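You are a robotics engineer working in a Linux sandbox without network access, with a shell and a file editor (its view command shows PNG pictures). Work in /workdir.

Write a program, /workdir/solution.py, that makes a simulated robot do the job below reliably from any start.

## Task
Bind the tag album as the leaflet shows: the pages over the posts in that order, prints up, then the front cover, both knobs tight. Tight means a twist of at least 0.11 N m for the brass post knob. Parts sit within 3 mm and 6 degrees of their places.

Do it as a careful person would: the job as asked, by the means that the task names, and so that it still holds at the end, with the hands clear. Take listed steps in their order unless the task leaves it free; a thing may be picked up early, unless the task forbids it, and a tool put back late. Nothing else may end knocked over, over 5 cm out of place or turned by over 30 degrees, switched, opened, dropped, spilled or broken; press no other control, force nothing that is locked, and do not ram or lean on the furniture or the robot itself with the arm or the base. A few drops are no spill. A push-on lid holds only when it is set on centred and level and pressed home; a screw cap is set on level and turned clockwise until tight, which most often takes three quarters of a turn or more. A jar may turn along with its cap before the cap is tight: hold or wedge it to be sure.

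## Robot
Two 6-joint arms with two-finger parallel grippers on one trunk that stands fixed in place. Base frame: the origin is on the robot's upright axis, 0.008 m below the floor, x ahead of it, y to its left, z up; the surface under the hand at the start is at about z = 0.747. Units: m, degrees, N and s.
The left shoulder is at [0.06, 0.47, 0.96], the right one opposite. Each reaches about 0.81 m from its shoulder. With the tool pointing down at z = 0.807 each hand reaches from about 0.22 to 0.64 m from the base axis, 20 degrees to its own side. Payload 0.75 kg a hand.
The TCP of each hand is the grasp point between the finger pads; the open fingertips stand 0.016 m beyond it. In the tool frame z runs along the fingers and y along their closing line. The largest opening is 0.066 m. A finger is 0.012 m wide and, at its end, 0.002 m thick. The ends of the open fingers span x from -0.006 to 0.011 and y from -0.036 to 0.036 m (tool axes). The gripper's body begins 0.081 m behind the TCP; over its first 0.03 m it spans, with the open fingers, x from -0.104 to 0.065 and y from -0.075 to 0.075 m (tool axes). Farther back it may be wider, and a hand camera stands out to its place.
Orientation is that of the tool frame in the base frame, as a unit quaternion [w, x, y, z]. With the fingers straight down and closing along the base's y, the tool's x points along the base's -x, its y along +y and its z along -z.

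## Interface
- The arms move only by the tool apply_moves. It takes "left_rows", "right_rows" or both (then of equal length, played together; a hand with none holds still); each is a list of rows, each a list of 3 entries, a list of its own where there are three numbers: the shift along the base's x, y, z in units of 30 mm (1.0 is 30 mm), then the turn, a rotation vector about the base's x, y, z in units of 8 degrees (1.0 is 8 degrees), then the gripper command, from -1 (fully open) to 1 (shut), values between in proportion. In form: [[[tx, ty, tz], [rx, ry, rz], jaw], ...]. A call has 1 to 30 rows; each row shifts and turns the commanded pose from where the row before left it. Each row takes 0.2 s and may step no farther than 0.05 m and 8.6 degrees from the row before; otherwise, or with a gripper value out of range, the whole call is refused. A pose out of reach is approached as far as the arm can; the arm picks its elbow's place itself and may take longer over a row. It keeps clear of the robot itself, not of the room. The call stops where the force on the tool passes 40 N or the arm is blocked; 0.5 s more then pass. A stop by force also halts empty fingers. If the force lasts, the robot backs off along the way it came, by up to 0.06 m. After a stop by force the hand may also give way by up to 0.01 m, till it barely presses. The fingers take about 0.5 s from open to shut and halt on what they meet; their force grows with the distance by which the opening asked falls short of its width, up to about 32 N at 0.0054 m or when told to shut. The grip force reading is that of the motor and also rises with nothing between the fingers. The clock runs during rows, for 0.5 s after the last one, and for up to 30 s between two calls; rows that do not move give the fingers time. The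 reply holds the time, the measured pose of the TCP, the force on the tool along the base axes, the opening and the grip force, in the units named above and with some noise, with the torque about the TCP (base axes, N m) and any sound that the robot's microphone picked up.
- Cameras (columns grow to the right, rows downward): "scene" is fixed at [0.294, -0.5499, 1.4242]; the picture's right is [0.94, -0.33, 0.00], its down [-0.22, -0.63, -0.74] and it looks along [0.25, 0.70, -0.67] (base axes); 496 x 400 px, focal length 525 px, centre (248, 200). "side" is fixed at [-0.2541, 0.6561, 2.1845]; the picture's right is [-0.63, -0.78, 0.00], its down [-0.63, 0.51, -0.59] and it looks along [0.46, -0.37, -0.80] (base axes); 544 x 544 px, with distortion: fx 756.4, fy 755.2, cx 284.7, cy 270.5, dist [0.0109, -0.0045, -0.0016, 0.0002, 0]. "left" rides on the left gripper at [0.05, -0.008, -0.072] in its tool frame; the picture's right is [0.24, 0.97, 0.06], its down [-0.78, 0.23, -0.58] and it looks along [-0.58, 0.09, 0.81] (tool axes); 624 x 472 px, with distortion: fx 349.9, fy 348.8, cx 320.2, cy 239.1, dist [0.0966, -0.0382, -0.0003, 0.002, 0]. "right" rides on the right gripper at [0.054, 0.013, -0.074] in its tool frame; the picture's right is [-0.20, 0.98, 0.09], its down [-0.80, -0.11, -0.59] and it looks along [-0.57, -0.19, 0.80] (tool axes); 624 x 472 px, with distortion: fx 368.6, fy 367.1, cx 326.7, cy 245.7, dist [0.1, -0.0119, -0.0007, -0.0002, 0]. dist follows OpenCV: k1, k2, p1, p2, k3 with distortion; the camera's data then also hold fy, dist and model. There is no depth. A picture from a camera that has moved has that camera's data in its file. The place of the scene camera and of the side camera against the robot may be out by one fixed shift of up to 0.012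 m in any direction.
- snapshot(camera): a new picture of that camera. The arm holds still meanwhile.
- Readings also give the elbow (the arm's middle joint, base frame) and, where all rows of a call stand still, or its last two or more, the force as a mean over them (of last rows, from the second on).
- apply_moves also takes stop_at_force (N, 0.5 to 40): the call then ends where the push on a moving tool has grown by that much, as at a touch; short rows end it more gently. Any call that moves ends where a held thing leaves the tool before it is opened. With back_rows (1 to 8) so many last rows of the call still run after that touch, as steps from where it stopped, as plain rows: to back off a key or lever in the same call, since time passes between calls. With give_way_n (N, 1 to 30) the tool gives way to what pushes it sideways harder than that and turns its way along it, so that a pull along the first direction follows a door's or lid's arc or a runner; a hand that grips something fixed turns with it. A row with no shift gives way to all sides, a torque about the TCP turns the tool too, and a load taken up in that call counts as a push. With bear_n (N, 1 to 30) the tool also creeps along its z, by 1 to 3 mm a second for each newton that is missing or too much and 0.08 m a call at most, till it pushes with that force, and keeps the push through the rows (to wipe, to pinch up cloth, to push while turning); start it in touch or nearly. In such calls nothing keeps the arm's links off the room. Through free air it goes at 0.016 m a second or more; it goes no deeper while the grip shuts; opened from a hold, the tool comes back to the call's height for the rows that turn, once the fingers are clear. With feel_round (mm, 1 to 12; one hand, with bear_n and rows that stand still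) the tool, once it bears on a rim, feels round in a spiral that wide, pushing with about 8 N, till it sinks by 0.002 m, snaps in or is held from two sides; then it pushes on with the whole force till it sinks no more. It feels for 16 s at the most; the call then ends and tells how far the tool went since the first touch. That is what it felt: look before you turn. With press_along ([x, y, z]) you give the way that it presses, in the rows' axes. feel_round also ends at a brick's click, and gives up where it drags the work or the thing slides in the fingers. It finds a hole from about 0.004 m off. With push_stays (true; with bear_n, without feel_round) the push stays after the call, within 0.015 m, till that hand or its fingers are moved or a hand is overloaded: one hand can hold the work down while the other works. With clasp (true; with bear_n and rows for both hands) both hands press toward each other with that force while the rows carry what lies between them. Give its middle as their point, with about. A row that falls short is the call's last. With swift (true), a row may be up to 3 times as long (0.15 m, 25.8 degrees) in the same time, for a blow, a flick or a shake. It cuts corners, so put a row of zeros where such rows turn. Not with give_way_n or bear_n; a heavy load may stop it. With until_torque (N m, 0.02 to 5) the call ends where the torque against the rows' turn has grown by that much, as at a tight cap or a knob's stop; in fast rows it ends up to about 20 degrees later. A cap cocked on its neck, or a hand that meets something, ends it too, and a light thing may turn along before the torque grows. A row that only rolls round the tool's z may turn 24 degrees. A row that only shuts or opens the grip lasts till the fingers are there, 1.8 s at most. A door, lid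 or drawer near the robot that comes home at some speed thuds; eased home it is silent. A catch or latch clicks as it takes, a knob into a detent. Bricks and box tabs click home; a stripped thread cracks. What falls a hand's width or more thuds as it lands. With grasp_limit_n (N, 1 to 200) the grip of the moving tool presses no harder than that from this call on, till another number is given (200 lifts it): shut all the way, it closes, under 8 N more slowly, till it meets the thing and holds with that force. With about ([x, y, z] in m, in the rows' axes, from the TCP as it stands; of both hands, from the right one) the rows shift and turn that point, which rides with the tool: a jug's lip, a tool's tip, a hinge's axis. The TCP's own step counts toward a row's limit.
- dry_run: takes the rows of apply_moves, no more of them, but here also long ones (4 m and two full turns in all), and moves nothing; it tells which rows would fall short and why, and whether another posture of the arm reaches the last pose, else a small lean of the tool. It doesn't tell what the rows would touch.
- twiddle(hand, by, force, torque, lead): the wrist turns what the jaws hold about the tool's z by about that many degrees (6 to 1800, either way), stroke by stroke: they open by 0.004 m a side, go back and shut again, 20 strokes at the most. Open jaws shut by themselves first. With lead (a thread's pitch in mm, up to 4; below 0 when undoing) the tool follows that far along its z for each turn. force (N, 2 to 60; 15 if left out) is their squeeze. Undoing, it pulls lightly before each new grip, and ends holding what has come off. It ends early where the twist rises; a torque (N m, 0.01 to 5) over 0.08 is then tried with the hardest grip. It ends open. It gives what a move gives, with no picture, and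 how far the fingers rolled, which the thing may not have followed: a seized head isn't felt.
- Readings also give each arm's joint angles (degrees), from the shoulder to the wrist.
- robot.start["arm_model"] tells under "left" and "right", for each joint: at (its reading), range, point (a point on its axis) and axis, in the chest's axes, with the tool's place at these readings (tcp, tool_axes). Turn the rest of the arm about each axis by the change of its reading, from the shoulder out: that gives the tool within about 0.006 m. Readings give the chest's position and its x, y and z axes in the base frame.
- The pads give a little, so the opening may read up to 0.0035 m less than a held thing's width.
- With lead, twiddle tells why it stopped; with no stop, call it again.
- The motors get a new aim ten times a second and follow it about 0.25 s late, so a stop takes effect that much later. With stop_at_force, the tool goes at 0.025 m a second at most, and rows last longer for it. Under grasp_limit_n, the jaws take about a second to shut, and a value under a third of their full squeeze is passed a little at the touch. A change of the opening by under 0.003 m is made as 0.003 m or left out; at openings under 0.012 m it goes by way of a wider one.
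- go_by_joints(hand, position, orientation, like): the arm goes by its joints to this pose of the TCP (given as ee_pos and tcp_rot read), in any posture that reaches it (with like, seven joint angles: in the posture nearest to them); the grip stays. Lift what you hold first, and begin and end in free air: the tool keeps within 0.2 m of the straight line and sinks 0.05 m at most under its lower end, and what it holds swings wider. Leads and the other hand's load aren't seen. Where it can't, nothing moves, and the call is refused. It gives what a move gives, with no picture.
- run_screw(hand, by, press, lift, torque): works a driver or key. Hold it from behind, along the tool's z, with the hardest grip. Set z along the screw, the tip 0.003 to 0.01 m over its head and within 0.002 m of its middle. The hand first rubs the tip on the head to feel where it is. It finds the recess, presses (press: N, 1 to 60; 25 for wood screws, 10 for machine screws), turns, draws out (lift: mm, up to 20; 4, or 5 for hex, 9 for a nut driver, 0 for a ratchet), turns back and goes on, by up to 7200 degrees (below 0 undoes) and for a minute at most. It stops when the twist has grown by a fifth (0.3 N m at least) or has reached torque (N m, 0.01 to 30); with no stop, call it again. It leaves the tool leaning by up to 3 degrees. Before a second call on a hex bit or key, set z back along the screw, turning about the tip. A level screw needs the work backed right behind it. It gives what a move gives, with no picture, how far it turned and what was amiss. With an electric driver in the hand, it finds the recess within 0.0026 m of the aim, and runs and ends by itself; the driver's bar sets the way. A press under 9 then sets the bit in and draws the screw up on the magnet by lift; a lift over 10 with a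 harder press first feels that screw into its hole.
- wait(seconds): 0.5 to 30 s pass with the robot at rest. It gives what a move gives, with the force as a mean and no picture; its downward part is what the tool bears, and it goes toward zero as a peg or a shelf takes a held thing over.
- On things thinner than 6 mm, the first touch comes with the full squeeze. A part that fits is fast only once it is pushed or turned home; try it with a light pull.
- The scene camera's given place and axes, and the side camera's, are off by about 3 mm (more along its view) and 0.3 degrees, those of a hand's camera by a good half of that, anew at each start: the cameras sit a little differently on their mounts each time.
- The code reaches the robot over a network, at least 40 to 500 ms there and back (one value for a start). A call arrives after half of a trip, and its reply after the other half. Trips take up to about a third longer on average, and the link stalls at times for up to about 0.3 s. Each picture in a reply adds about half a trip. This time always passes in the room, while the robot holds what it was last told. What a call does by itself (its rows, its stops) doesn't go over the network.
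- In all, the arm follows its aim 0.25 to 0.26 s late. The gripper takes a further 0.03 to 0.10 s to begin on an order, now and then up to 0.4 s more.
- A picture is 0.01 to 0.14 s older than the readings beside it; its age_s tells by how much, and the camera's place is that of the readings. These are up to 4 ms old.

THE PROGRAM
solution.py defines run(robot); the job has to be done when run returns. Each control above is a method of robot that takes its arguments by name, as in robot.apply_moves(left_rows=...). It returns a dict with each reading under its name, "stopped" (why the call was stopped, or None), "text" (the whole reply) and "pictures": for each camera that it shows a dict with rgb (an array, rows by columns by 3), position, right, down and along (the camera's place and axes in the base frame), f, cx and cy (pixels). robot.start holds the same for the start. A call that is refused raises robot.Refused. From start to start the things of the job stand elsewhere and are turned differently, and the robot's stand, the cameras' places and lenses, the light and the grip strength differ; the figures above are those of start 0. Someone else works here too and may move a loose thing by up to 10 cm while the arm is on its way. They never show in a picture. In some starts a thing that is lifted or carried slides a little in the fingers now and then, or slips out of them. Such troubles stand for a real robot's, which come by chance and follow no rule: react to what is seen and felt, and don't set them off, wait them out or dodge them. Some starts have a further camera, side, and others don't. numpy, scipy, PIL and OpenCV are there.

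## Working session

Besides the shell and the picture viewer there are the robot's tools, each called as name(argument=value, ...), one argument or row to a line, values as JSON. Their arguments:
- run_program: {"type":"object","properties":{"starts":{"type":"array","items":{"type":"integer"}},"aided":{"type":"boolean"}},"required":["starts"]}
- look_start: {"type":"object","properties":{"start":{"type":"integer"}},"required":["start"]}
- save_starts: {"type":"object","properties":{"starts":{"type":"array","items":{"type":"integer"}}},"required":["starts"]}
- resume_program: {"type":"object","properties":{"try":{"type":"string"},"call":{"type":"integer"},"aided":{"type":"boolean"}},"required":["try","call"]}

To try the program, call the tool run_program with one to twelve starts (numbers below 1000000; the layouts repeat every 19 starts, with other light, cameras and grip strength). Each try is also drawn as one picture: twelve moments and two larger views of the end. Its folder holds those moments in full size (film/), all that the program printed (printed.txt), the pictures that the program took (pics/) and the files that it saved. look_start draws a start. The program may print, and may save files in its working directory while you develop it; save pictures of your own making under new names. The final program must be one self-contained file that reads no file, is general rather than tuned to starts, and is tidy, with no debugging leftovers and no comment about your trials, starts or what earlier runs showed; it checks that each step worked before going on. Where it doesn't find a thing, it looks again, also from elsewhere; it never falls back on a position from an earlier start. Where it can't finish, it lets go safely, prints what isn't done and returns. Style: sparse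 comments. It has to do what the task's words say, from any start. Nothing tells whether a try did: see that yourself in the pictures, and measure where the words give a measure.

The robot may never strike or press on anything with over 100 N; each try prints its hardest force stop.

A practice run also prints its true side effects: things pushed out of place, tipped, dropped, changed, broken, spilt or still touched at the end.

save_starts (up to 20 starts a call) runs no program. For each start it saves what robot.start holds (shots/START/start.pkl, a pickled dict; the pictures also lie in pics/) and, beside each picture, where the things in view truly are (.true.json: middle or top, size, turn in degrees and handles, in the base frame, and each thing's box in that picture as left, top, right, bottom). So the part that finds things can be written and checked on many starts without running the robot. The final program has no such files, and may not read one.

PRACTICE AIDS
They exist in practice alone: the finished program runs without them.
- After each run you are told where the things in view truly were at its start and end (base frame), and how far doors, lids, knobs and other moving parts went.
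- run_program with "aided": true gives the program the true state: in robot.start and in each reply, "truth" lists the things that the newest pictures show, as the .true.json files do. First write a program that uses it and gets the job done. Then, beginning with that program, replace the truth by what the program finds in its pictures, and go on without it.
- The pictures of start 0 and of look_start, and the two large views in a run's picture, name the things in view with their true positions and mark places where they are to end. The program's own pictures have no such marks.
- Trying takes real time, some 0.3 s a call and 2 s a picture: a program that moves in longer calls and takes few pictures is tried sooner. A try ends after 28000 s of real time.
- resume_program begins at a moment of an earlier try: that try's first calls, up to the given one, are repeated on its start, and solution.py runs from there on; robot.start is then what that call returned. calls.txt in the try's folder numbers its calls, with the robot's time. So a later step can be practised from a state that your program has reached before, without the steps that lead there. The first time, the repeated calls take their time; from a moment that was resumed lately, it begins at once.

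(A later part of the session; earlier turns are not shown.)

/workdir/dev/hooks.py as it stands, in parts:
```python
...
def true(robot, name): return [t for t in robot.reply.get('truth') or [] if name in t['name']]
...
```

```bash
cd /workdir && cat src/f_job.py
```

```text
# ---------------------------------------------------------------- the job

TIPS = Z * TIP
RACK, CLEAR = 19 * MM, 72 * MM
EDGE_FORCE = 16


def raised(T, dz):
    return shift(z=dz) @ T


def edge_grasps(depth, most_lean, offsets=(0,), skews=(0,)):
    """Hand poses, in a flat part's frame, that take it by its long edges; the easiest come first."""
    options = itertools.product(range(0, most_lean + 1, 2), offsets, skews, (-1, 1))
    for lean, offset, skew, side in sorted(options, key=lambda o: o[0] + 0.2 * o[1] + 0.3 * abs(o[2])):
        yield hand_pose([0, -side * offset * MM, -depth], (90 * side + skew) * DEG, lean * DEG) @ shift(z=-TIP)


class Job:
    def __init__(self, robot):
        self.robot = robot
        self.arms = left, right = [Arm(robot, 'left'), Arm(robot, 'right')]
        left.other, right.other = right, left
        self.scene = Scene(self.arms)
        self.table, self.album, self.stack = 0.75, None, []

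    @property
    def scale(self):
        return self.scene.scale

    def height(self):
        return sum(part.shape.thick for part in self.stack) * self.scale

    def posts(self):
        return [body * self.scale for body in post_bodies(self.height() / self.scale)]

    # ------------------------------------------------------------ moving and looking

    def aloft(self, arm, T):
        """This pose, raised till the fingertips clear everything on the table."""
        return arm.within_reach(raised(T, max(self.table + CLEAR - apply(T, TIPS)[2], 0)))

    def dismiss(self, arm):
        """Queues the arm's way out of the middle."""
        if not arm.queue and arm.at()[1, 3] * arm.sign < 0.27:
            here = self.aloft(arm, arm.at())
            arm.plan(arm.route(here, hand_pose([0.36, arm.sign * 0.33, self.table + 0.16])))

    def travel(self, arm, T, speed=1.0):
        """Goes to a high pose by way of the clear height, with the other arm out of the way."""
        if arm.queue:
            arm.play()
        self.dismiss(arm.other)
        way = np.linspace(arm.at()[:2, 3], T[:2, 3], 8)
        if arm.other.queue and norm(way - arm.other.at()[:2, 3]).min() < 0.26:
            arm.other.play()
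        here = arm.at()
        if apply(here, TIPS)[2] < self.table + CLEAR - 12 * MM:
            arm.go(self.aloft(arm, here), speed=0.4)
        arm.go(T, speed=speed)

    def facing(self, arm, target, height, yaw=0.0, lean=0.0):
        """A hand pose whose camera has the target in the free part of its picture."""
        T = hand_pose(np.r_[target[:2], self.table + height], yaw, lean)
        eye = T @ arm.eye()
        ray = eye[:3, :3] @ [0, -0.25, 1]
        hit = eye[:3, 3] + ray * (target[2] - eye[2, 3]) / ray[2]
        return arm.within_reach(shift(*(target - hit)) @ T)

    def vantages(self, arm, T, points, held=None, span=0.14, margin=30):
        """Poses near T, turned like it, from which the points show beside the fingers and what they hold."""
        view = arm.lens
        view.hidden[:] = 0
        arm.blot_fingers(view, arm.width)
        if held is not None:
            view.blot(view.hidden, apply(inv(arm.eye()) @ held, SLAB * self.scale), 2)
        free = cv2.distanceTransform(np.pad(1 - view.hidden[1:-1, 1:-1], 1), cv2.DIST_L2, 3)
        steps = np.linspace(-1, 1, 29)
        moves = np.array(list(itertools.product(steps, steps, (0, 0.15, 0.3)))) * span
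        moves = moves[norm(apply(T, arm.wrist) + moves - arm.shoulder) < REACH]
        room = view.sample(view.pix(apply(inv(T @ arm.eye()), points - moves[:, None])), free)
        room = np.minimum(room / margin, 1)
        score = room.mean(1) + room.min(1) / 2 - 0.28 * norm(moves * [1, 1, 2]) / span
        while len(moves):
            best = moves[np.argmax(score)]
            if arm.can(shift(*best) @ T):
                yield shift(*best) @ T
            apart = norm(moves - best) > 0.3 * span
            moves, score = moves[apart], score[apart]

    # ------------------------------------------------------------ survey

    def note(self, arm):
        view = arm.look()
        self.scene.note(arm, view, find_prints(view))
        self.views.append((arm, arm.q, view))
        if self.scene.parts:
            self.table = np.median([p.T[2, 3] for p in self.scene.parts]) - RACK

    def survey(self):
        """Calibrates both arms on the parts as they lie."""
        self.views = []
        rounds = ((0.23, 0, 0), (0.13, 0, 28), (0.11, 0, -18), (0.1, -75, 0), (0.1, 0, 0), (0.1, 80, 0), (0.1, 160, 0))
        for height, yaw, lean in rounds:
            for arm in self.arms:
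                mine = [p.T[:3, 3] for p in self.scene.parts if p.T[1, 3] * arm.sign > 0]
                focus = np.mean(mine, 0) if mine else np.array([0.5, 0.2 * arm.sign, self.table])
                focus[:2] = min(focus[0], 0.52), arm.sign * max(arm.sign * focus[1], 0.18)
                arm.plan(arm.route(self.facing(arm, focus, height, -arm.sign * yaw * DEG, lean * DEG)))
            self.arms[0].play()
            for arm in self.arms:
                self.note(arm)
        for arm in self.arms:
            for y, height, yaw in ((0.04, 0.17, 0), (0.02, 0.12, 45)):
                self.travel(arm, hand_pose([0.42, arm.sign * y, self.table + height], -arm.sign * yaw * DEG))
                self.note(arm)
            arm.mask_margin = 5
        for arm, q, view in self.views:
            view.T = arm.at(q) @ arm.eye()

    def name_parts(self):
        latest = list(dict.fromkeys(sighting[2] for sighting in self.scene.sightings[::-1]))
        pages = []
        for part in latest:
            if part.shape is PAGE and all(abs(wrap(part.hue - p.hue)) > 10 * DEG for p in pages):
                pages.append(part)
        misses = np.abs(wrap(np.array([p.hue for p in pages])[:, None] - np.array(list(HUES.values())) * DEG))
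        for i, k in zip(*linear_sum_assignment(misses ** 2)):
            pages[i].name = f'the {list(HUES)[k]} page'
        self.pages = [p for p in pages if p.name]
        self.front = next((p for p in latest if p.shape is FRONT), None)
        if self.front:
            self.front.name = 'the front cover'

    # ------------------------------------------------------------ finding things

    def fit_album(self, view, T):
        """The album's pose, if the picture shows its posts and its top layer near this pose."""
        shape, up = self.stack[-1].shape if self.stack else BACK, self.height()
        posts = BrassFit([view], self.posts(), T, slack(10, 2, 0.1, 10))
        if not posts.good:
            return None
        top = Fit(view, shape, self.scene.seen(view, raised(posts.T, up)), (8, 5, 3, 2.5),
                  POST_H - up / self.scale, slack(3, 2, 0.5, 3))
        return levelled(posts.T) if top.good else None

    def spot_album(self, view):
        z = self.table + BACK.thick * self.scale
        middle = z + (self.height() + POST_H * self.scale) / 2
        eye = view.T[:3, 3]
        spots = [eye + ray * (middle - eye[2]) / ray[2] for ray, _ in brass_spots(view) if ray[2] < -0.3]
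        for a, b in itertools.permutations(spots, 2):
            if abs(norm(a - b) - 62 * MM * self.scale) < 9 * MM:
                T = flat(np.r_[(a + b)[:2] / 2, z], np.arctan2(b[0] - a[0], a[1] - b[1])) @ shift(18.5 * MM * self.scale)
                T = self.fit_album(view, T)
                if T is not None:
                    return T
        return None

    def track(self, view, part, T):
        """The best fit of a printed part, near this pose or anywhere else in the picture."""
        guess = self.scene.seen(view, T)
        fits = [Fit(view, part.shape, guess, reaches) for reaches in ((6, 4, 3, 2.5), (24, 14, 8, 5, 3, 2.5))]
        if not any(f.good and f.share > 0.85 and part.resembles(f) for f in fits):
            fits += find_prints(view, 70 * DEG)
        return max((f for f in fits if f.good and part.resembles(f)), key=lambda f: f.share, default=None)

    def spot(self, part, view):
        """Updates a loose part's pose from a picture; tells whether it shows there."""
        if part is self.album:
            T = None if part.T is None else self.fit_album(view, part.T)
            T = self.spot_album(view) if T is None else T
        else:
            fit = self.track(view, part, part.T)
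            T = fit and self.scene.placed(view, fit)
            if fit and tilt_of(T) < 3 * DEG:
                T = self.scene.resting(view, fit)
        if T is not None:
            part.T = T
        return T is not None

    def search(self, found, near=None):
        """Looks over the table, nearest places first, till found(view) is true."""
        places = [np.array([x, y, self.table]) for x in (0.33, 0.52) for y in (0.01, -0.2, 0.2, -0.4, 0.4)]
        if near is not None:
            places = [np.r_[near[:2], self.table]] + sorted(places, key=lambda p: norm(p - near))
        for height, yaw in ((0.17, 0), (0.13, 70)):
            for place in places:
                arm = self.arms[int(place[1] < 0)]
                T = self.facing(arm, place, height, -arm.sign * yaw * DEG)
                if arm.can(T):
                    self.travel(arm, T)
                    if found(arm.look()):
                        return True
        return False

    def find(self, part):
        if not self.search(lambda view: self.spot(part, view), None if part.T is None else part.T[:3, 3]):
            raise Trouble(f'{part.name} is nowhere to be seen')

    # ------------------------------------------------------------ handling flat parts

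    def lies_flat(self, part):
        return part.T[2, 3] < self.table + RACK - 3.5 * MM or part.moved

    def choose(self, part, grasps, goals=lambda arm: [()]):
        """The first grasp with which an arm reaches the part and all the poses of one of its goals."""
        arms = sorted(self.arms, key=lambda a: norm(a.shoulder - part.T[:3, 3]))
        for grasp in grasps:
            for arm in arms:
                if arm.can(part.T @ grasp):
                    for goal in goals(arm):
                        if all(arm.can(T @ grasp) for T in goal):
                            return arm, grasp, goal
        return None

    def lower(self, arm, T, point, within, hover=14 * MM):
        """Brings a point of the tool to where a swing of the shoulder leads it to pose T."""
        arm.go(arm.above(T, point, hover), speed=0.5)
        return arm.aim(T, point, within)

    def sink(self, arm, point, z, press=0.0):
        for _ in range(3):
            if arm.swing(point, z - press, True) < z + 1.2 * MM:
                return True
        return False

    def in_hand(self, arm, part, held, view=None):
        """The held part's pose in the tool's frame."""
        view = view or arm.look()
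        if part is self.album:
            fit = Fit(view, BACK, self.scene.seen(view, arm.at() @ held), posts=POST_H)
        else:
            fit = self.track(view, part, arm.at() @ held)
        if not (fit and fit.good and arm.width > 40 * MM):
            raise Trouble(f'{part.name} is not in the hand')
        part.T = self.scene.placed(view, fit)
        return inv(arm.at()) @ part.T

    def take(self, part, arm, grasp):
        """Picks a flat part up and gives its pose in the tool's frame."""
        planned = part.T
        for n, T in zip(range(3), self.vantages(arm, self.aloft(arm, part.T @ grasp), apply(part.T, part.shape.corners))):
            self.travel(arm, T)
            if self.spot(part, arm.look()):
                break
        else:
            self.find(part)
        if np.any(np.abs(step_to(planned, part.T)) > slack(6, 4, 4, 6)):
            raise Trouble(f'{part.name} has moved')
        goal = part.T @ grasp
        arm.go(self.aloft(arm, goal))
        self.lower(arm, goal, TIPS, 1.2 * MM)
        view = arm.look()
        planned = part.T
        if not self.spot(part, view) or np.any(np.abs(step_to(planned, part.T)) > slack(2.5, 4, 4, 4)):
            raise Trouble(f'{part.name} has moved')
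        if not self.sink(arm, TIPS, apply(part.T @ grasp, TIPS)[2], 1.5 * MM * self.lies_flat(part)):
            print('not deep enough')
        held = inv(arm.at()) @ part.T
        arm.grip(0, EDGE_FORCE)
        arm.go(self.aloft(arm, arm.at()), speed=0.3)
        return self.in_hand(arm, part, squared(held))

    def put(self, arm, part, held, T):
        """Lays a held flat part on the table."""
        self.travel(arm, self.aloft(arm, T @ inv(held)), 0.7)
        held = self.in_hand(arm, part, held)
        goal = T @ inv(held)
        arm.go(arm.above(goal, TIPS, 10 * MM), speed=0.4)
        self.sink(arm, TIPS, max(apply(goal, TIPS)[2], self.table + 6 * MM * abs(goal[2, 0])))
        arm.grip(OPEN)
        part.T, part.moved = flat(np.r_[(arm.at() @ held)[:2, 3], T[2, 3]], yaw_of(arm.at() @ held)), True

    def shift_part(self, part, places):
        depth = part.shape.thick * self.scale if self.lies_flat(part) else 6.5 * MM
        z = self.table + part.shape.thick * self.scale
        plan = self.choose(part, edge_grasps(depth, 46, (0, 18, 33), (0, -7, 7, -13, 13)),
                           lambda arm: [[flat(np.r_[place, z], yaw)] for place, yaw in places(arm)])
        if plan is None:
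            raise Trouble(f'{part.name} is out of reach')
        arm, grasp, (goal,) = plan
        self.put(arm, part, self.take(part, arm, grasp), goal)

    def bring_album(self):
        yaws = sorted((90 * DEG, -90 * DEG), key=lambda yaw: abs(wrap(yaw - yaw_of(self.album.T))))
        self.shift_part(self.album, lambda arm: [((0.31, 0), yaw) for yaw in yaws])

    def post_points(self, *heights, which=(0, 1)):
        return np.vstack([apply(self.album.T, HOLES[list(which)] * self.scale + Z * z) for z in heights])

    def see_posts(self, arm, part, held):
        """Measures the posts from close by, past the edge of the part in the hand."""
        top, views, unseen = POST_H * self.scale, [], (0, 1)
        for margin in (14, 20, 30):
            over = raised(self.album.T, top + 17 * MM) @ inv(held)
            points = self.post_points(top, top - 5 * MM, which=unseen)
            T = next(self.vantages(arm, over, points, held, margin * 3 * MM, margin), over)
            if norm(arm.at()[:2, 3] - T[:2, 3]) > 0.07:
                self.travel(arm, self.aloft(arm, T), 0.7)
            arm.go(T, speed=0.4)
            view = arm.look()
            held = self.in_hand(arm, part, held, view)
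            view.blot(view.hidden, apply(inv(view.T) @ part.T, SLAB * self.scale), 1)
            views.append(view)
            posts = BrassFit(views, self.posts(), self.album.T, slack(3, 0.6, 0.1, 1.5), (14, 8, 5, 3, 3))
            print('   posts', posts.good, posts.hits, round(posts.share, 2), step_to(self.album.T, posts.T) / slack(1, 1, 1, 1), round(posts.swell, 2))
            unseen = np.flatnonzero(posts.hits < 12) if posts.share > 0.4 else (0, 1)
            if not len(unseen):
                break
        if len(unseen) == 2:
            raise Trouble('the posts are not where they were')
        self.album.T = levelled(posts.T)
        return held

    def thread(self, arm, part, held):
        """Slides a held part over the posts and down to the stack."""
        s = self.scale
        for attempt in range(4):
            held = self.see_posts(arm, part, held)
            tips = self.album.T[2, 3] + POST_H * s
            entry = raised(self.album.T, (POST_H + part.shape.thick) * s) @ inv(held)
            point = apply(held, (HOLES.mean(0) - Z * part.shape.thick) * s)
            self.lower(arm, entry, point, 1.2 * MM, 10 * MM)
            print('   gap', (arm.swing(point, tips + 4 * MM) - tips) / MM)
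            arm.aim(entry, point, 0.6 * MM)
            if arm.swing(point, tips - 6.5 * MM, True) > tips - 4.5 * MM:
                print('   stir from', (apply(arm.at(), point)[2] - tips) / MM)
                arm.swing(point, tips - 7.5 * MM, True, 1.5 * MM)
            old = held
            held = self.in_hand(arm, part, held)
            print('   holes', (apply(part.T, HOLES * s)[:, 2] - tips) / MM, 'slid', untwist(inv(old) @ held) / slack(1, 1, 1, 1), 'off', step_to(self.album.T, part.T) / slack(1, 1, 1, 1))
            if apply(part.T, (HOLES - Z * part.shape.thick) * s)[:, 2].max() < tips - 3 * MM:
                break
            arm.swing(point, tips + 13 * MM)
        else:
            raise Trouble(f'{part.name} does not go over the posts')
        goal = raised(self.album.T, self.height() + part.shape.thick * s) @ inv(held)
        floor = self.album.T[2, 3] + self.height() + 6 * MM * abs(goal[2, 0])
        goal = raised(goal, max(floor - apply(goal, TIPS)[2], 0) + 3 * MM)
        arm.go(goal, speed=0.15, touching=True)
        print('   bottom', step_to(goal, arm.at()) / slack(1, 1, 1, 1))
        arm.grip(OPEN)
        self.stack.append(part)
        arm.go(self.aloft(arm, arm.at()), speed=0.4)
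        old = self.album.T
        ok = self.spot(self.album, arm.look())
        print('   check', ok, step_to(old, self.album.T) / slack(1, 1, 1, 1))

    def bind(self, part):
        depth = part.shape.thick * self.scale if self.lies_flat(part) else 6.5 * MM
        plan = self.choose(part, edge_grasps(depth, 12), lambda arm: [[self.album.T, raised(self.album.T, 0.06)]])
        if plan is None:
            self.shift_part(part, lambda arm: [((0.28, arm.sign * 0.14), yaw * DEG) for yaw in
                                               sorted((90, -90), key=lambda y: abs(wrap(y * DEG - yaw_of(part.T))))])
            raise Trouble('staged')
        arm, grasp, _ = plan
        held = self.take(part, arm, grasp)
        print('   held', untwist(grasp @ held) / slack(1, 1, 1, 1), 'lean', np.arccos(-grasp[2, 2]) / DEG)
        self.thread(arm, part, held)


def squared(held):
    """A flat part's pose in the tool's frame once the jaws have centred it."""
    x = Y * np.sign(held[1, 0])
    y = unit(np.cross(held[:3, 2], x))
    return pose(np.c_[x, y, np.cross(x, y)], held[:3, 3] * [1, 0, 1])
```

```bash
cd /workdir && cat dev/build.sh dev/hooks.py dev/x2.py dev/x4.py dev/x5.py dev/lib.py dev/show.py dev/tr.py
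```

```text
#!/bin/bash
cd /workdir
if [ -z "$1" ]; then cat src/[a-z]_*.py > solution.py; else cat src/[a-z]_*.py dev/hooks.py "$@" > solution.py; fi
python3 -m py_compile solution.py && wc -l solution.py


# ================================================================ development hooks
import pickle, time, traceback
np.set_printoptions(precision=2, suppress=True, linewidth=200)
LOG = []
class Spy:
    def __init__(s, robot):
        s.robot, s.start, s.Refused, s.n, s.last = robot, robot.start, robot.Refused, 0, robot.start
    def __getattr__(s, name):
        def call(**kw):
            r = getattr(s.robot, name)(**kw); s.n += 1
            if 'clock' in r and 'left_ee_pos' in r: s.last = r
            s.reply = r
            if name != 'snapshot': LOG.append(dict(kind=name, n=s.n, r={a: b for a, b in r.items() if a != 'pictures'}))
            if r.get('stopped') or 'sound' in r.get('text', ''): print('   !!', s.n, name, r.get('stopped'), [l for l in r['text'].split('\n') if not l.startswith(('left', 'right', 'chest', 'clock'))])
            return r
        return call
_look = Arm.look
def look(self, tag=None):
    v = _look(self)
    tag = tag or '/'.join(f.name for f in traceback.extract_stack()[-3:-1])
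    LOG.append(dict(kind='pic', n=self.robot.n, side=self.side, cam=self.side, tag=f'{self.robot.n} {tag}', q=self.q.copy(), T=v.T.copy(), hand=self.at(), eye=self.eye(), hidden=np.packbits(v.hidden), pic=self.robot.reply['pictures'][self.side], truth=self.robot.reply.get('truth'), width=self.width))
    return v
Arm.look = look
Arm.__getstate__ = lambda s: {k: v for k, v in s.__dict__.items() if k != 'robot'}
_aim = Arm.aim
def aim(self, *a, **k):
    n = self.robot.n; m = _aim(self, *a, **k)
    print('   aim', self.robot.n, 'calls', self.robot.n - n, m / [MM, MM, DEG]); return m
Arm.aim = aim
def save(): pickle.dump(LOG, open('log.pkl', 'wb'))
def true(robot, name): return [t for t in robot.reply.get('truth') or [] if name in t['name']]
def tr(robot, name): return [(t['centre'], t.get('yaw'), t.get('tilt')) for t in true(robot, name)]
class _P(pickle.Pickler):
    def persistent_id(s, o):
        for k in ('PAGE', 'FRONT', 'BACK', 'Arm', 'Scene', 'Part', 'Job', 'Shape', 'Fit', 'View', 'Knob'):
            if o is globals().get(k, _P): return k
        if isinstance(o, Spy): return 'robot'
def keep(state, robot, name):
    _P(open(f'state_{name}.pkl', 'wb')).dump(state); print(f'== state {name} at call {robot.n} clock {robot.last["clock"]}')
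def restore(path, robot):
    u = pickle.Unpickler(open(path, 'rb')); u.persistent_load = lambda k: robot if k == 'robot' else globals()[k]
    job = u.load()
    for arm in job.arms: arm.robot = robot
    return job
def tries(f, *a):
    for i in range(4):
        try: return f(*a)
        except Halted: raise
        except Trouble as e: print('TROUBLE', e)
    raise Trouble('gave up')
def run(robot):
    robot = Spy(robot)
    try:
        job = Job(robot); scene = job.scene
        job.survey(); job.name_parts()
        for arm in job.arms: print('off', arm.offset / DEG, 'mount', arm.mount_error / slack(1, 1, 1, 1))
        print('doubt', scene.doubt / np.r_[[DEG] * 6, [MM] * 3, [DEG] * 3], 'misfit', np.percentile(scene.misfits, [50, 90, 100]), len(scene.misfits), scene.scale, job.table)
        job.album = Part(BACK, None, 'the back cover')
        any(job.spot(job.album, v) for _, _, v in job.views[::-1]); job.views = []
        for p in scene.parts + [job.album]: print(p.name, p.T[:3, 3] / MM, round(yaw_of(p.T) / DEG, 1), len(p.tints))
        for arm in job.arms[::-1]:
            job.travel(arm, hand_pose([.42, arm.sign * .08, 1.02], 0, 60 * DEG)); arm.look('leaflet')
        q = arm.q
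        for i in range(3): arm.read(robot.wait(seconds=.5)); print((arm.q - q) / DEG)
        keep(job, robot, 'survey')
        tries(job.bring_album); keep(job, robot, 'album')
        for name in 'blue yellow red green pink purple orange front'.split():
            part = [p for p in job.pages + [job.front] if name in p.name][0]
            tries(job.bind, part); print(tr(robot, name), tr(robot, 'back')); keep(job, robot, name)
    finally:
        save()
def tk(robot): return [(t['centre'], t.get('yaw'), t.get('tilt'), t.get('foot_top_z')) for t in true(robot, 'knob')]
def run(robot):
    robot = Spy(robot); robot.n = 254
    try:
        job = restore('/workdir/runs/013_start14/state_front.pkl', robot); arm = job.arms[1]; s = job.scale
        K = shift(0.505, -0.273, job.table + 7.5 * MM)
        grasp = hand_pose([0, 0, 3.5 * MM]) @ shift(z=-TIP)
        views = []
        for yaw in (100, 0):
            job.travel(arm, job.aloft(arm, K @ flat((0, 0, 0), yaw * DEG) @ grasp)); views.append(arm.look())
            f = BrassFit(views, [KNOB * s], K, slack(10, 6, .1, .1), (24, 12, 8, 5, 3, 3)); print(f.good, f.hits, f.share, f.swell, f.T[:3, 3] / MM, tk(robot))
        K = levelled(f.T)
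        arm.opening = 36 * MM
        job.lower(arm, K @ grasp, TIPS, 0.8 * MM, 18 * MM); views.append(arm.look())
        f = BrassFit(views, [KNOB * s], K, slack(10, 6, .1, .1)); print(f.good, f.hits, f.share, f.swell, f.T[:3, 3] / MM)
        f = BrassFit(views[-1:], [KNOB * s], f.T, slack(10, .2, .1, .1)); print(f.good, f.hits, f.share, f.swell, f.T[:3, 3] / MM)
        K = levelled(f.T)
        print(job.sink(arm, TIPS, apply(K @ grasp, TIPS)[2]), apply(arm.at(), TIPS) / MM)
        arm.aim(K @ grasp, TIPS, 0.7 * MM); arm.look()
        print('before', (inv(arm.at()) @ K)[:3, 3] / MM)
        arm.grip(0, 16); held = inv(arm.at()) @ K; print('held', held[:3, 3] / MM, held[:3, 2] / DEG, arm.width); held[1, 3] = 0
        arm.go(job.aloft(arm, arm.at()), speed=.3)
        v = arm.look(); f = BrassFit([v], [KNOB * s], arm.at() @ held, slack(3, .5, .5, .1)); print(f.good, f.hits, f.share, f.swell, (inv(arm.at()) @ f.T)[:3, 3] / MM, tk(robot))
        held = inv(arm.at()) @ f.T
        post = apply(job.album.T, (HOLES[0] + Z * POST_H) * s)
        for dx in (0.03, 0.012):
            job.travel(arm, shift(*post) @ shift(dx, 0, 0.018) @ inv(held), .7)
            v = arm.look(); v.blot(v.hidden, apply(inv(v.T) @ arm.at() @ held, KNOB * s), 2)
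            f = BrassFit([v], [b * s for b in post_bodies(35.5 * MM)], job.album.T, slack(3, .6, .1, 1.5)); print('posts', f.hits, f.share, step_to(job.album.T, f.T) / slack(1, 1, 1, 1))
        job.album.T = levelled(f.T); post = apply(job.album.T, (HOLES[0] + Z * POST_H) * s)
        entry = shift(*post) @ inv(held); point = held[:3, 3]
        job.lower(arm, entry, point, 1.2 * MM, 10 * MM); arm.swing(point, post[2] + 4 * MM); arm.aim(entry, point, .6 * MM); arm.look()
        for dz in (4, 8):
            print('z', (arm.swing(point, post[2] - dz * MM, True) - post[2]) / MM, robot.last['right_wrist_force']); arm.look(); print(tk(robot), tr(robot, 'back'))
        job.held = held; job.post = post
        keep(job, robot, 'set')
        r = robot.twiddle(hand='right', by=360, force=12, lead=1.0); print(r['text']); arm.read(r); arm.look(); print(tk(robot), tr(robot, 'back'), (apply(arm.at(), point) - post) / MM)
    finally:
        save()
def tk(robot): return [(t['centre'], t.get('yaw')) for t in true(robot, 'knob') if t['centre'][0] < .4][0]
def run(robot):
    robot = Spy(robot); robot.n = 418
    try:
        job = restore('/workdir/runs/017_start14/state_s4.pkl', robot); arm = job.arms[1]; s = job.scale
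        def report(t):
            v = arm.look(); r = robot.last
            print(t, 'q6 %.1f lag %.2f' % (arm.q[5] / DEG, (arm.command - arm.q)[5] / DEG), (apply(arm.at(), TIPS) - job.post) / MM, r['right_wrist_force'][2], r['right_ft_torque'][2], arm.width, *tk(robot), tr(robot, 'back')[0][1], 'rel', tk(robot)[1] - tr(robot, 'back')[0][1])
        arm.read(robot.start); arm.queue = [[[0, 0, .5], [0, 0, 0]]] * 2; arm.play(True); arm.lose_command()
        arm.grip(40 * MM); arm.go(raised(arm.at(), .02)); arm.follow(np.linspace(arm.q, np.r_[arm.q[:5], -150 * DEG], 25))
        job.front.T = raised(job.album.T, .035); print(job.spot(job.front, arm.look())); job.post = apply(job.front.T, HOLES[0] * s)
        T = hand_pose(job.post + Z * 6 * MM, heading(arm.at())) @ shift(z=-TIP)
        arm.go(raised(T, 8 * MM)); arm.aim(T, TIPS, .7 * MM); arm.swing(TIPS, job.post[2] + 6 * MM); arm.aim(T, TIPS, .7 * MM)
        report(0); arm.grip(0, 200); q0 = arm.q.copy(); z = apply(arm.at(), TIPS)[2]
        for press in (8, 8):
            for i in range(3):
                q = arm.swung(q0, TIPS, z - press * MM); q0[5] += 12 * DEG
                arm.follow([q] + list(np.linspace(q, np.r_[q[:5], q0[5]], 4)), touching=True, rest=0); report(press)
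    finally:
        save()
import pickle,sys,time,json,glob
sys.path.insert(0,'/workdir/dev')
from sheet import sheet
for _f in sorted(glob.glob('/workdir/src/[a-z]_*.py')): exec(compile(open(_f).read(),_f,'exec'))
np.set_printoptions(precision=2,suppress=True,linewidth=220)
def draw(im,view,T,P,col=(0,255,255),k=1):
    for u in (view.pix(apply(T,P))+.5)*k-.5:
        if np.abs(u).max()<5000: cv2.circle(im,tuple(np.rint(u*16).astype(int)),12,col,-1,cv2.LINE_AA,4)
def truth(s):
    T={}
    for f in glob.glob(f'/workdir/shots/{s}/pics/*.true.json'):
        for t in json.load(open(f))['things']: T[(t['name'],tuple(t['centre']))]=t
    return list(T.values())
def pics(run): return [e for e in pickle.load(open(f'/workdir/runs/{run}/log.pkl','rb')) if e['kind']=='pic']
def view_of(e):
    v=View(e['pic'])
    if 'T' in e: v.T=e['T']; v.hidden=np.unpackbits(e['hidden'])[:v.hidden.size].reshape(v.hidden.shape).copy()
    return v
def restore(path):
    u=pickle.Unpickler(open(path,'rb')); u.persistent_load=lambda k:None if k=='robot' else globals()[k]
    return u.load()
exec(open('/workdir/dev/lib.py').read())
A=pics(sys.argv[1]); want=eval(sys.argv[2]); w=int(sys.argv[3]) if len(sys.argv)>3 else 474
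E=[e for e in A if e['n'] in want]
sheet([e['pic']['rgb'][:,:,::-1] for e in E],'/workdir/v/a.png',min(len(E),1900//w),(w,w*472//624),[e['tag'] for e in E])
for e in E:
    if len(sys.argv)>4: print(e['tag'],'tips',apply(e['hand'],Z*TIP)/MM,e['width'],[(t['name'][:10],t['centre'],t.get('yaw'),t.get('tilt')) for t in e['truth'] or [] if any(k in t['name'] for k in sys.argv[4:])])
exec(open('/workdir/dev/lib.py').read())
run,side,a,b=sys.argv[1],sys.argv[2],int(sys.argv[3]),int(sys.argv[4])
L=pickle.load(open(f'/workdir/runs/{run}/log.pkl','rb'))
job=restore(sys.argv[5] if len(sys.argv)>5 else sorted(glob.glob(f'/workdir/runs/{run}/state_*.pkl'))[0]); arm=job.arms[side=='right']
for e in L:
    if e['kind']!='pic' and a<=e['n']<=b:
        r=e['r']; arm.read(r); T=arm.at()
        print(e['n'],e['kind'][:5],r['clock'],'tips',apply(T,TIPS)/MM,'z',T[:2,2]/DEG,'q',arm.q/DEG,'F',r[side+'_wrist_force'],'Tz',r[side+'_ft_torque'][2],r[side+'_grip_width'],r[side+'_gripper_force'])
```

View /workdir/start0/pics/000_scene.png

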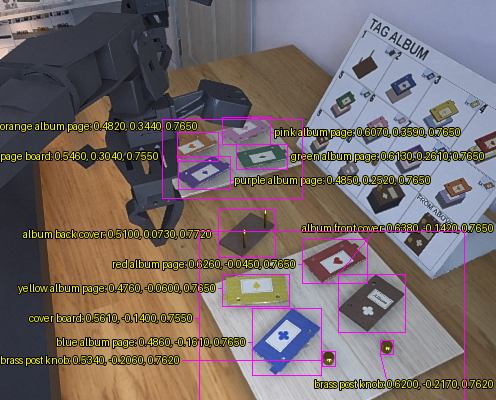

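```bash
cd /workdir && cat dev/t24.py && cat dev/x3.py && ls runs && cat runs/013_start14/printed.txt | head -120 && python3 -c "
import json
d=json.load(open('shots/0/pics/000_scene.true.json'))
for t in d['things']: print(t)
"
```

```text
exec(open('/workdir/dev/lib.py').read())
names=list(HUES); H=np.array(list(HUES.values()))*DEG
for r in sys.argv[1:]:
    for e in pics(r):
        if 'leaflet' in e['tag']:
            v=view_of(e); m=np.array([.82,.05,.895]); t=time.time(); P,T=drawings(v,m); o=page_order(v,m,H)
            print(r,e['side'],None if o is None else [names[i] for i in o],round(time.time()-t,2))
            if len(sys.argv)<4: print([(int(p[0]*1000),int(p[1]*1000),int(hue(t)/DEG),round(float(norm(t)),2)) for p,t in zip(P,T)])
def tries(f, *a):
    for i in range(3):
        try: return f(*a)
        except Halted: raise
        except Trouble as e: print('TROUBLE', e)
    raise Trouble('gave up')
def run(robot):
    robot = Spy(robot); robot.n = 216
    try:
        job = restore('/workdir/runs/012_start14/state_orange.pkl', robot)
        for name in 'front'.split():
            part = [p for p in job.pages + [job.front] if name in p.name][0]
            tries(job.bind, part); print(tr(robot, name), tr(robot, 'back')); keep(job, robot, name)
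    finally:
        save()
002_start0
003_start0
004_start0
004_start10
004_start4
005_start0
005_start5
006_start0
006_start5
008_start0
008_start14
009_start0
009_start14
010_start14
011_start14
012_start14
013_start14
014_start14
015_start14
016_start14
017_start14
018_start14
019_start14
020_start14
   aim 221 calls 0 [-0.18  0.02  0.  ]
TROUBLE staged
   aim 237 calls 0 [0.89 0.02 0.29]
   held [-0.09  2.86  1.25  0.31 -0.16  0.13] lean 0.0
   posts True [35 24] 0.67 [-0.27  1.64 -0.23 -0.   -0.   -0.25] -0.96
   aim 247 calls 1 [0.7  0.92 0.15]
   gap 4.328856014303217
   aim 248 calls 0 [0.26 0.27 0.12]
   holes [-2.45 -3.02] slid [-0.09 -0.08 -0.19 -0.27  0.13  0.07] off [-0.34 -1.58 41.07 -0.84  0.53 -0.11]
   bottom [-0.79  0.74 -0.23  0.03 -0.09 -0.09]
   check True [-0.15  0.99 -0.45  0.    0.    0.08]
[([0.301, 0.01, 0.775], 90.0, 0)] [([0.302, 0.009, 0.762], 91.0, 0)]
== state front at call 254 clock 413.8
{'name': 'album back cover', 'centre': [0.51, 0.073, 0.772], 'size': [0.055, 0.096, 0.048], 'yaw': 124.0, 'tilt': 0, 'foot_top_z': [0.747, 0.796], 'box': [218, 209, 275, 257]}
{'name': 'blue album page', 'centre': [0.486, -0.161, 0.765], 'size': [0.053, 0.102, 0.004], 'yaw': 119.0, 'tilt': 0, 'foot_top_z': [0.763, 0.767], 'box': [252, 308, 321, 375]}
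{'name': 'yellow album page', 'centre': [0.476, -0.06, 0.765], 'size': [0.053, 0.102, 0.004], 'yaw': 75.0, 'tilt': 0, 'foot_top_z': [0.763, 0.767], 'box': [222, 274, 289, 306]}
{'name': 'red album page', 'centre': [0.626, -0.045, 0.765], 'size': [0.053, 0.102, 0.004], 'yaw': -77.0, 'tilt': 0, 'foot_top_z': [0.763, 0.767], 'box': [302, 239, 367, 283]}
{'name': 'green album page', 'centre': [0.613, 0.261, 0.765], 'size': [0.053, 0.102, 0.004], 'yaw': -90.0, 'tilt': 0, 'foot_top_z': [0.763, 0.767], 'box': [236, 144, 287, 169]}
{'name': 'pink album page', 'centre': [0.607, 0.359, 0.765], 'size': [0.053, 0.102, 0.004], 'yaw': 109.0, 'tilt': 0, 'foot_top_z': [0.763, 0.767], 'box': [222, 117, 270, 144]}
{'name': 'purple album page', 'centre': [0.485, 0.252, 0.765], 'size': [0.053, 0.102, 0.004], 'yaw': -67.0, 'tilt': 0, 'foot_top_z': [0.763, 0.767], 'box': [178, 156, 230, 189]}
{'name': 'orange album page', 'centre': [0.482, 0.344, 0.765], 'size': [0.053, 0.102, 0.004], 'yaw': -73.0, 'tilt': 0, 'foot_top_z': [0.763, 0.767], 'box': [177, 132, 218, 161]}
{'name': 'album front cover', 'centre': [0.638, -0.142, 0.765], 'size': [0.055, 0.096, 0.005], 'yaw': -65.0, 'tilt': 0, 'foot_top_z': [0.763, 0.768], 'box': [338, 274, 405, 332]}
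{'name': 'brass post knob', 'centre': [0.62, -0.217, 0.762], 'size': [0.017, 0.017, 0.014], 'yaw': -108.0, 'tilt': 0, 'foot_top_z': [0.755, 0.769], 'box': [380, 340, 393, 354]}
{'name': 'brass post knob', 'centre': [0.534, -0.206, 0.762], 'size': [0.017, 0.017, 0.014], 'yaw': 126.0, 'tilt': 0, 'foot_top_z': [0.755, 0.769], 'box': [322, 351, 335, 366]}
{'name': 'page board', 'centre': [0.546, 0.304, 0.755], 'size': [0.178, 0.263, 0.015], 'yaw': -86.0, 'tilt': 0, 'foot_top_z': [0.747, 0.763], 'box': [162, 119, 302, 198]}
{'name': 'cover board', 'centre': [0.561, -0.14, 0.755], 'size': [0.271, 0.301, 0.015], 'yaw': -83.0, 'tilt': 0, 'foot_top_z': [0.748, 0.763], 'box': [199, 231, 464, 400]}
```

```bash
cd /workdir && for r in 018 019 020; do echo == $r; cut -c1-190 runs/${r}_start14/printed.txt | tail -22; done; ls runs/020_start14; python3 -c "
import json,glob
from collections import Counter
c=Counter()
for f in glob.glob('shots/*/pics/000_scene.true.json'):
  for t in json.load(open(f))['things']:
    c[(t['name'],t.get('tilt'))]+=1
print(c)
"
```

```text
== 018
True
   aim 414 calls 1 [ 0.22  0.23 -0.08]
   aim 415 calls 0 [-0.22 -0.55 -0.06]
417 q6 -147.6 lag -0.45 -0.50 tips [-1.18 -1.37  3.73] 1.1 0.05 0.0395 0.1 [([0.27, 0.003, 0.785], 47.0)] 33.0
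420 q6 -147.1 lag -0.48 -0.41 tips [-0.01  1.41  3.37] 6.2 -0.03 0.0157 33.1 [([0.271, 0.006, 0.785], 46.0)] 33.0
422 q6 -136.1 lag 0.64 0.58 tips [-0.37  1.73  3.45] 6.7 0.15 0.0157 32.8 [([0.271, 0.006, 0.785], 35.0)] 32.0
424 q6 -123.9 lag 0.53 0.38 tips [-1.05  2.22  3.49] 7.3 0.12 0.0157 33.3 [([0.271, 0.006, 0.785], 24.0)] 24.0
426 q6 -111.7 lag 0.12 0.17 tips [-1.16  2.54  3.45] 6.1 0.08 0.0157 33.6 [([0.27, 0.006, 0.785], 12.0)] 13.0
428 q6 -99.8 lag 0.40 0.20 tips [-1.83  2.72  3.54] 5.8 0.1 0.0157 32.7 [([0.27, 0.006, 0.785], 0.0)] 3.0
430 q6 -88.1 lag 0.56 0.56 tips [-1.84  3.05  3.26] 7.8 0.12 0.0157 32.8 [([0.27, 0.005, 0.785], -11.0)] -8.0
433 q6 -87.7 lag 0.14 0.16 tips [-2.37 -3.04  4.78] -0.3 0.01 0.0397 0.1 [([0.268, -0.001, 0.785], -11.0)] -8.0
False
   aim 440 calls 2 [-0.31 -0.36  0.24]
   aim 443 calls 2 [0.33 0.51 0.3 ]
445 q6 -147.0 lag -0.55 -0.63 tips [-1.6  -1.61  7.1 ] -0.7 -0.03 0.0397 0.0 [([0.268, -0.001, 0.785], -11.0)] -8.0
448 q6 -147.0 lag -0.03 -0.01 tips [0.01 1.68 6.8 ] 7.8 -0.05 0.0157 33.4 [([0.273, -0.005, 0.785], -13.0)] -10.0
450 q6 -135.5 lag 0.58 0.53 tips [0.49 3.14 6.72] 0.5 0.08 0.0157 32.9 [([0.274, -0.004, 0.785], -24.0)] -21.0
452 q6 -123.3 lag 0.68 0.28 tips [0.14 3.04 6.69] 2.6 0.08 0.0157 32.8 [([0.274, -0.005, 0.785], -36.0)] -33.0
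454 q6 -110.9 lag -0.03 -0.16 tips [-0.54  3.43  6.81] 1.4 0.02 0.0157 33.6 [([0.274, -0.006, 0.785], -48.0)] -45.0
456 q6 -99.2 lag 0.15 0.17 tips [-1.26  3.36  6.82] 2.4 0.08 0.0157 33.4 [([0.273, -0.007, 0.785], -60.0)] -56.0
458 q6 -87.4 lag 0.76 0.40 tips [-0.9   3.44  6.84] 2.0 0.12 0.0157 33.4 [([0.273, -0.007, 0.785], -72.0)] -67.0
461 q6 -87.2 lag 0.10 0.17 tips [-4.69 -4.07  7.06] -1.7 0.0 0.0397 0.2 [([0.269, -0.016, 0.785], -72.0)] -67.0
== 019
True
   aim 383 calls 2 [-0.13 -0.34  0.07]
   aim 386 calls 2 [ 0.18 -0.55 -0.08]
0 q6 -150.2 lag -0.61 [-0.71  0.31  6.39] 0.1 -0.04 0.0397 [0.272, 0.003, 0.785] 108.0 76.0 rel 32.0
6 q6 -138.0 lag -0.50 [-0.7   0.51  6.31] 6.4 0.03 0.0157 [0.272, 0.004, 0.785] 95.0 75.0 rel 20.0
6 q6 -126.4 lag -0.12 [-0.61  0.6   6.37] 7.8 0.08 0.0157 [0.272, 0.004, 0.785] 84.0 75.0 rel 9.0
6 q6 -114.6 lag 0.08 [-1.02 -0.45  6.13] 8.6 0.17 0.0157 [0.272, 0.003, 0.785] 74.0 71.0 rel 3.0
10 q6 -103.0 lag 0.43 [-0.84  0.24  5.94] 10.5 0.21 0.0157 [0.272, 0.003, 0.785] 65.0 71.0 rel -6.0
10 q6 -90.6 lag 0.05 [-1.16  0.16  5.63] 12.2 0.18 0.0157 [0.272, 0.003, 0.785] 54.0 62.0 rel -8.0
10 q6 -78.8 lag 0.27 [-1.36  0.08  5.29] 11.4 0.22 0.0157 [0.271, 0.003, 0.785] 45.0 54.0 rel -9.0
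16 q6 -66.4 lag -0.12 [-1.38 -0.21  3.51] 12.0 0.08 0.0158 [0.271, 0.003, 0.785] 45.0 54.0 rel -9.0
16 q6 -54.8 lag 0.27 [-0.78 -0.29  2.09] 12.3 0.21 0.0157 [0.271, 0.003, 0.785] 45.0 54.0 rel -9.0
16 q6 -43.0 lag 0.45 [-1.96 -0.01  1.79] 13.5 0.27 0.0157 [0.27, 0.004, 0.785] 36.0 48.0 rel -12.0
24 q6 -30.5 lag -0.08 [-1.83 -1.91 -1.39] 18.6 0.03 0.0154 [0.27, 0.004, 0.785] 35.0 48.0 rel -13.0
24 q6 -18.5 lag -0.05 [-2.25 -1.27 -1.36] 17.0 0.01 0.0154 [0.27, 0.004, 0.785] 24.0 47.0 rel -23.0
24 q6 -6.2 lag -0.29 [-2.37 -1.39 -1.43] 21.0 0.04 0.0154 [0.27, 0.004, 0.785] 12.0 47.0 rel -35.0
32 q6 5.5 lag -0.02 [-2.44 -0.72 -1.76] 21.4 0.02 0.0154 [0.271, 0.005, 0.785] 0.0 47.0 rel -47.0
32 q6 17.5 lag -0.02 [-2.95 -0.06 -1.76] 21.3 0.08 0.0154 [0.271, 0.005, 0.785] -12.0 47.0 rel -59.0
32 q6 29.5 lag -0.06 [-3.05  0.29 -1.78] 21.0 0.0 0.0152 [0.271, 0.005, 0.784] -24.0 46.0 rel -70.0
== 020
True
   aim 430 calls 6 [-0.44 -0.28  0.1 ]
   aim 438 calls 7 [-1.18  2.28  0.58]
0 q6 -153.0 lag 0.32 [ 0.77 -2.1   7.04] -0.8 0.05 0.0402 [0.245, -0.009, 0.785] -16.0 55.0 rel -71.0
8 q6 -142.3 lag 1.64 [2.48 0.17 6.68] 8.3 0.22 0.0155 [0.247, -0.009, 0.785] -17.0 54.0 rel -71.0
8 q6 -129.3 lag 0.62 [ 4.62 -0.15  5.97] 9.6 0.06 0.0146 [0.247, -0.009, 0.785] -18.0 54.0 rel -72.0
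   !! 445 apply_moves stopped in row 5 (right hand): the held thing left the tool; the commanded pose is now the measured one ['stopped in row 5 (right hand): the held thing left the tool; t
Traceback (most recent call last):
  File "solution.py", line 1248, in run
    arm.follow([q] + list(np.linspace(q, np.r_[q[:5], q0[5]], 4)), touching=True, rest=0); report(press)
    ~~~~~~~~~~^^^^^^^^^^^^^^^^^^^^^^^^^^^^^^^^^^^^^^^^^^^^^^^^^^^^^^^^^^^^^^^^^^^^^^^^^^^
  File "solution.py", line 626, in follow
    self.play(touching, **options)
    ~~~~~~~~~^^^^^^^^^^^^^^^^^^^^^
  File "solution.py", line 619, in play
    raise Halted(f'the {self.side} arm was stopped: {reply["stopped"]}')
<run_path>.Halted: the right arm was stopped: stopped in row 5 (right hand): the held thing left the tool; the commanded pose is now the measured one
calls.txt
film
film.png
log.pkl
pics
printed.txt
solution.py
Counter({('brass post knob', 0): 80, ('album back cover', 0): 40, ('blue album page', 0): 40, ('yellow album page', 0): 40, ('red album page', 0): 40, ('green album page', 0): 40, ('pink album page', 0): 40, ('purple album page', 0): 40, ('orange album page', 0): 40, ('album front cover', 0): 40, ('page board', 0): 36, ('cover board', 0): 34, ('yellow t-shirt', None): 6, ('leaflet', 0): 3})
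```

```bash
cd /workdir && python3 dev/show.py 014_start14 "range(255,285)" 474
```

```text
(no output)
```

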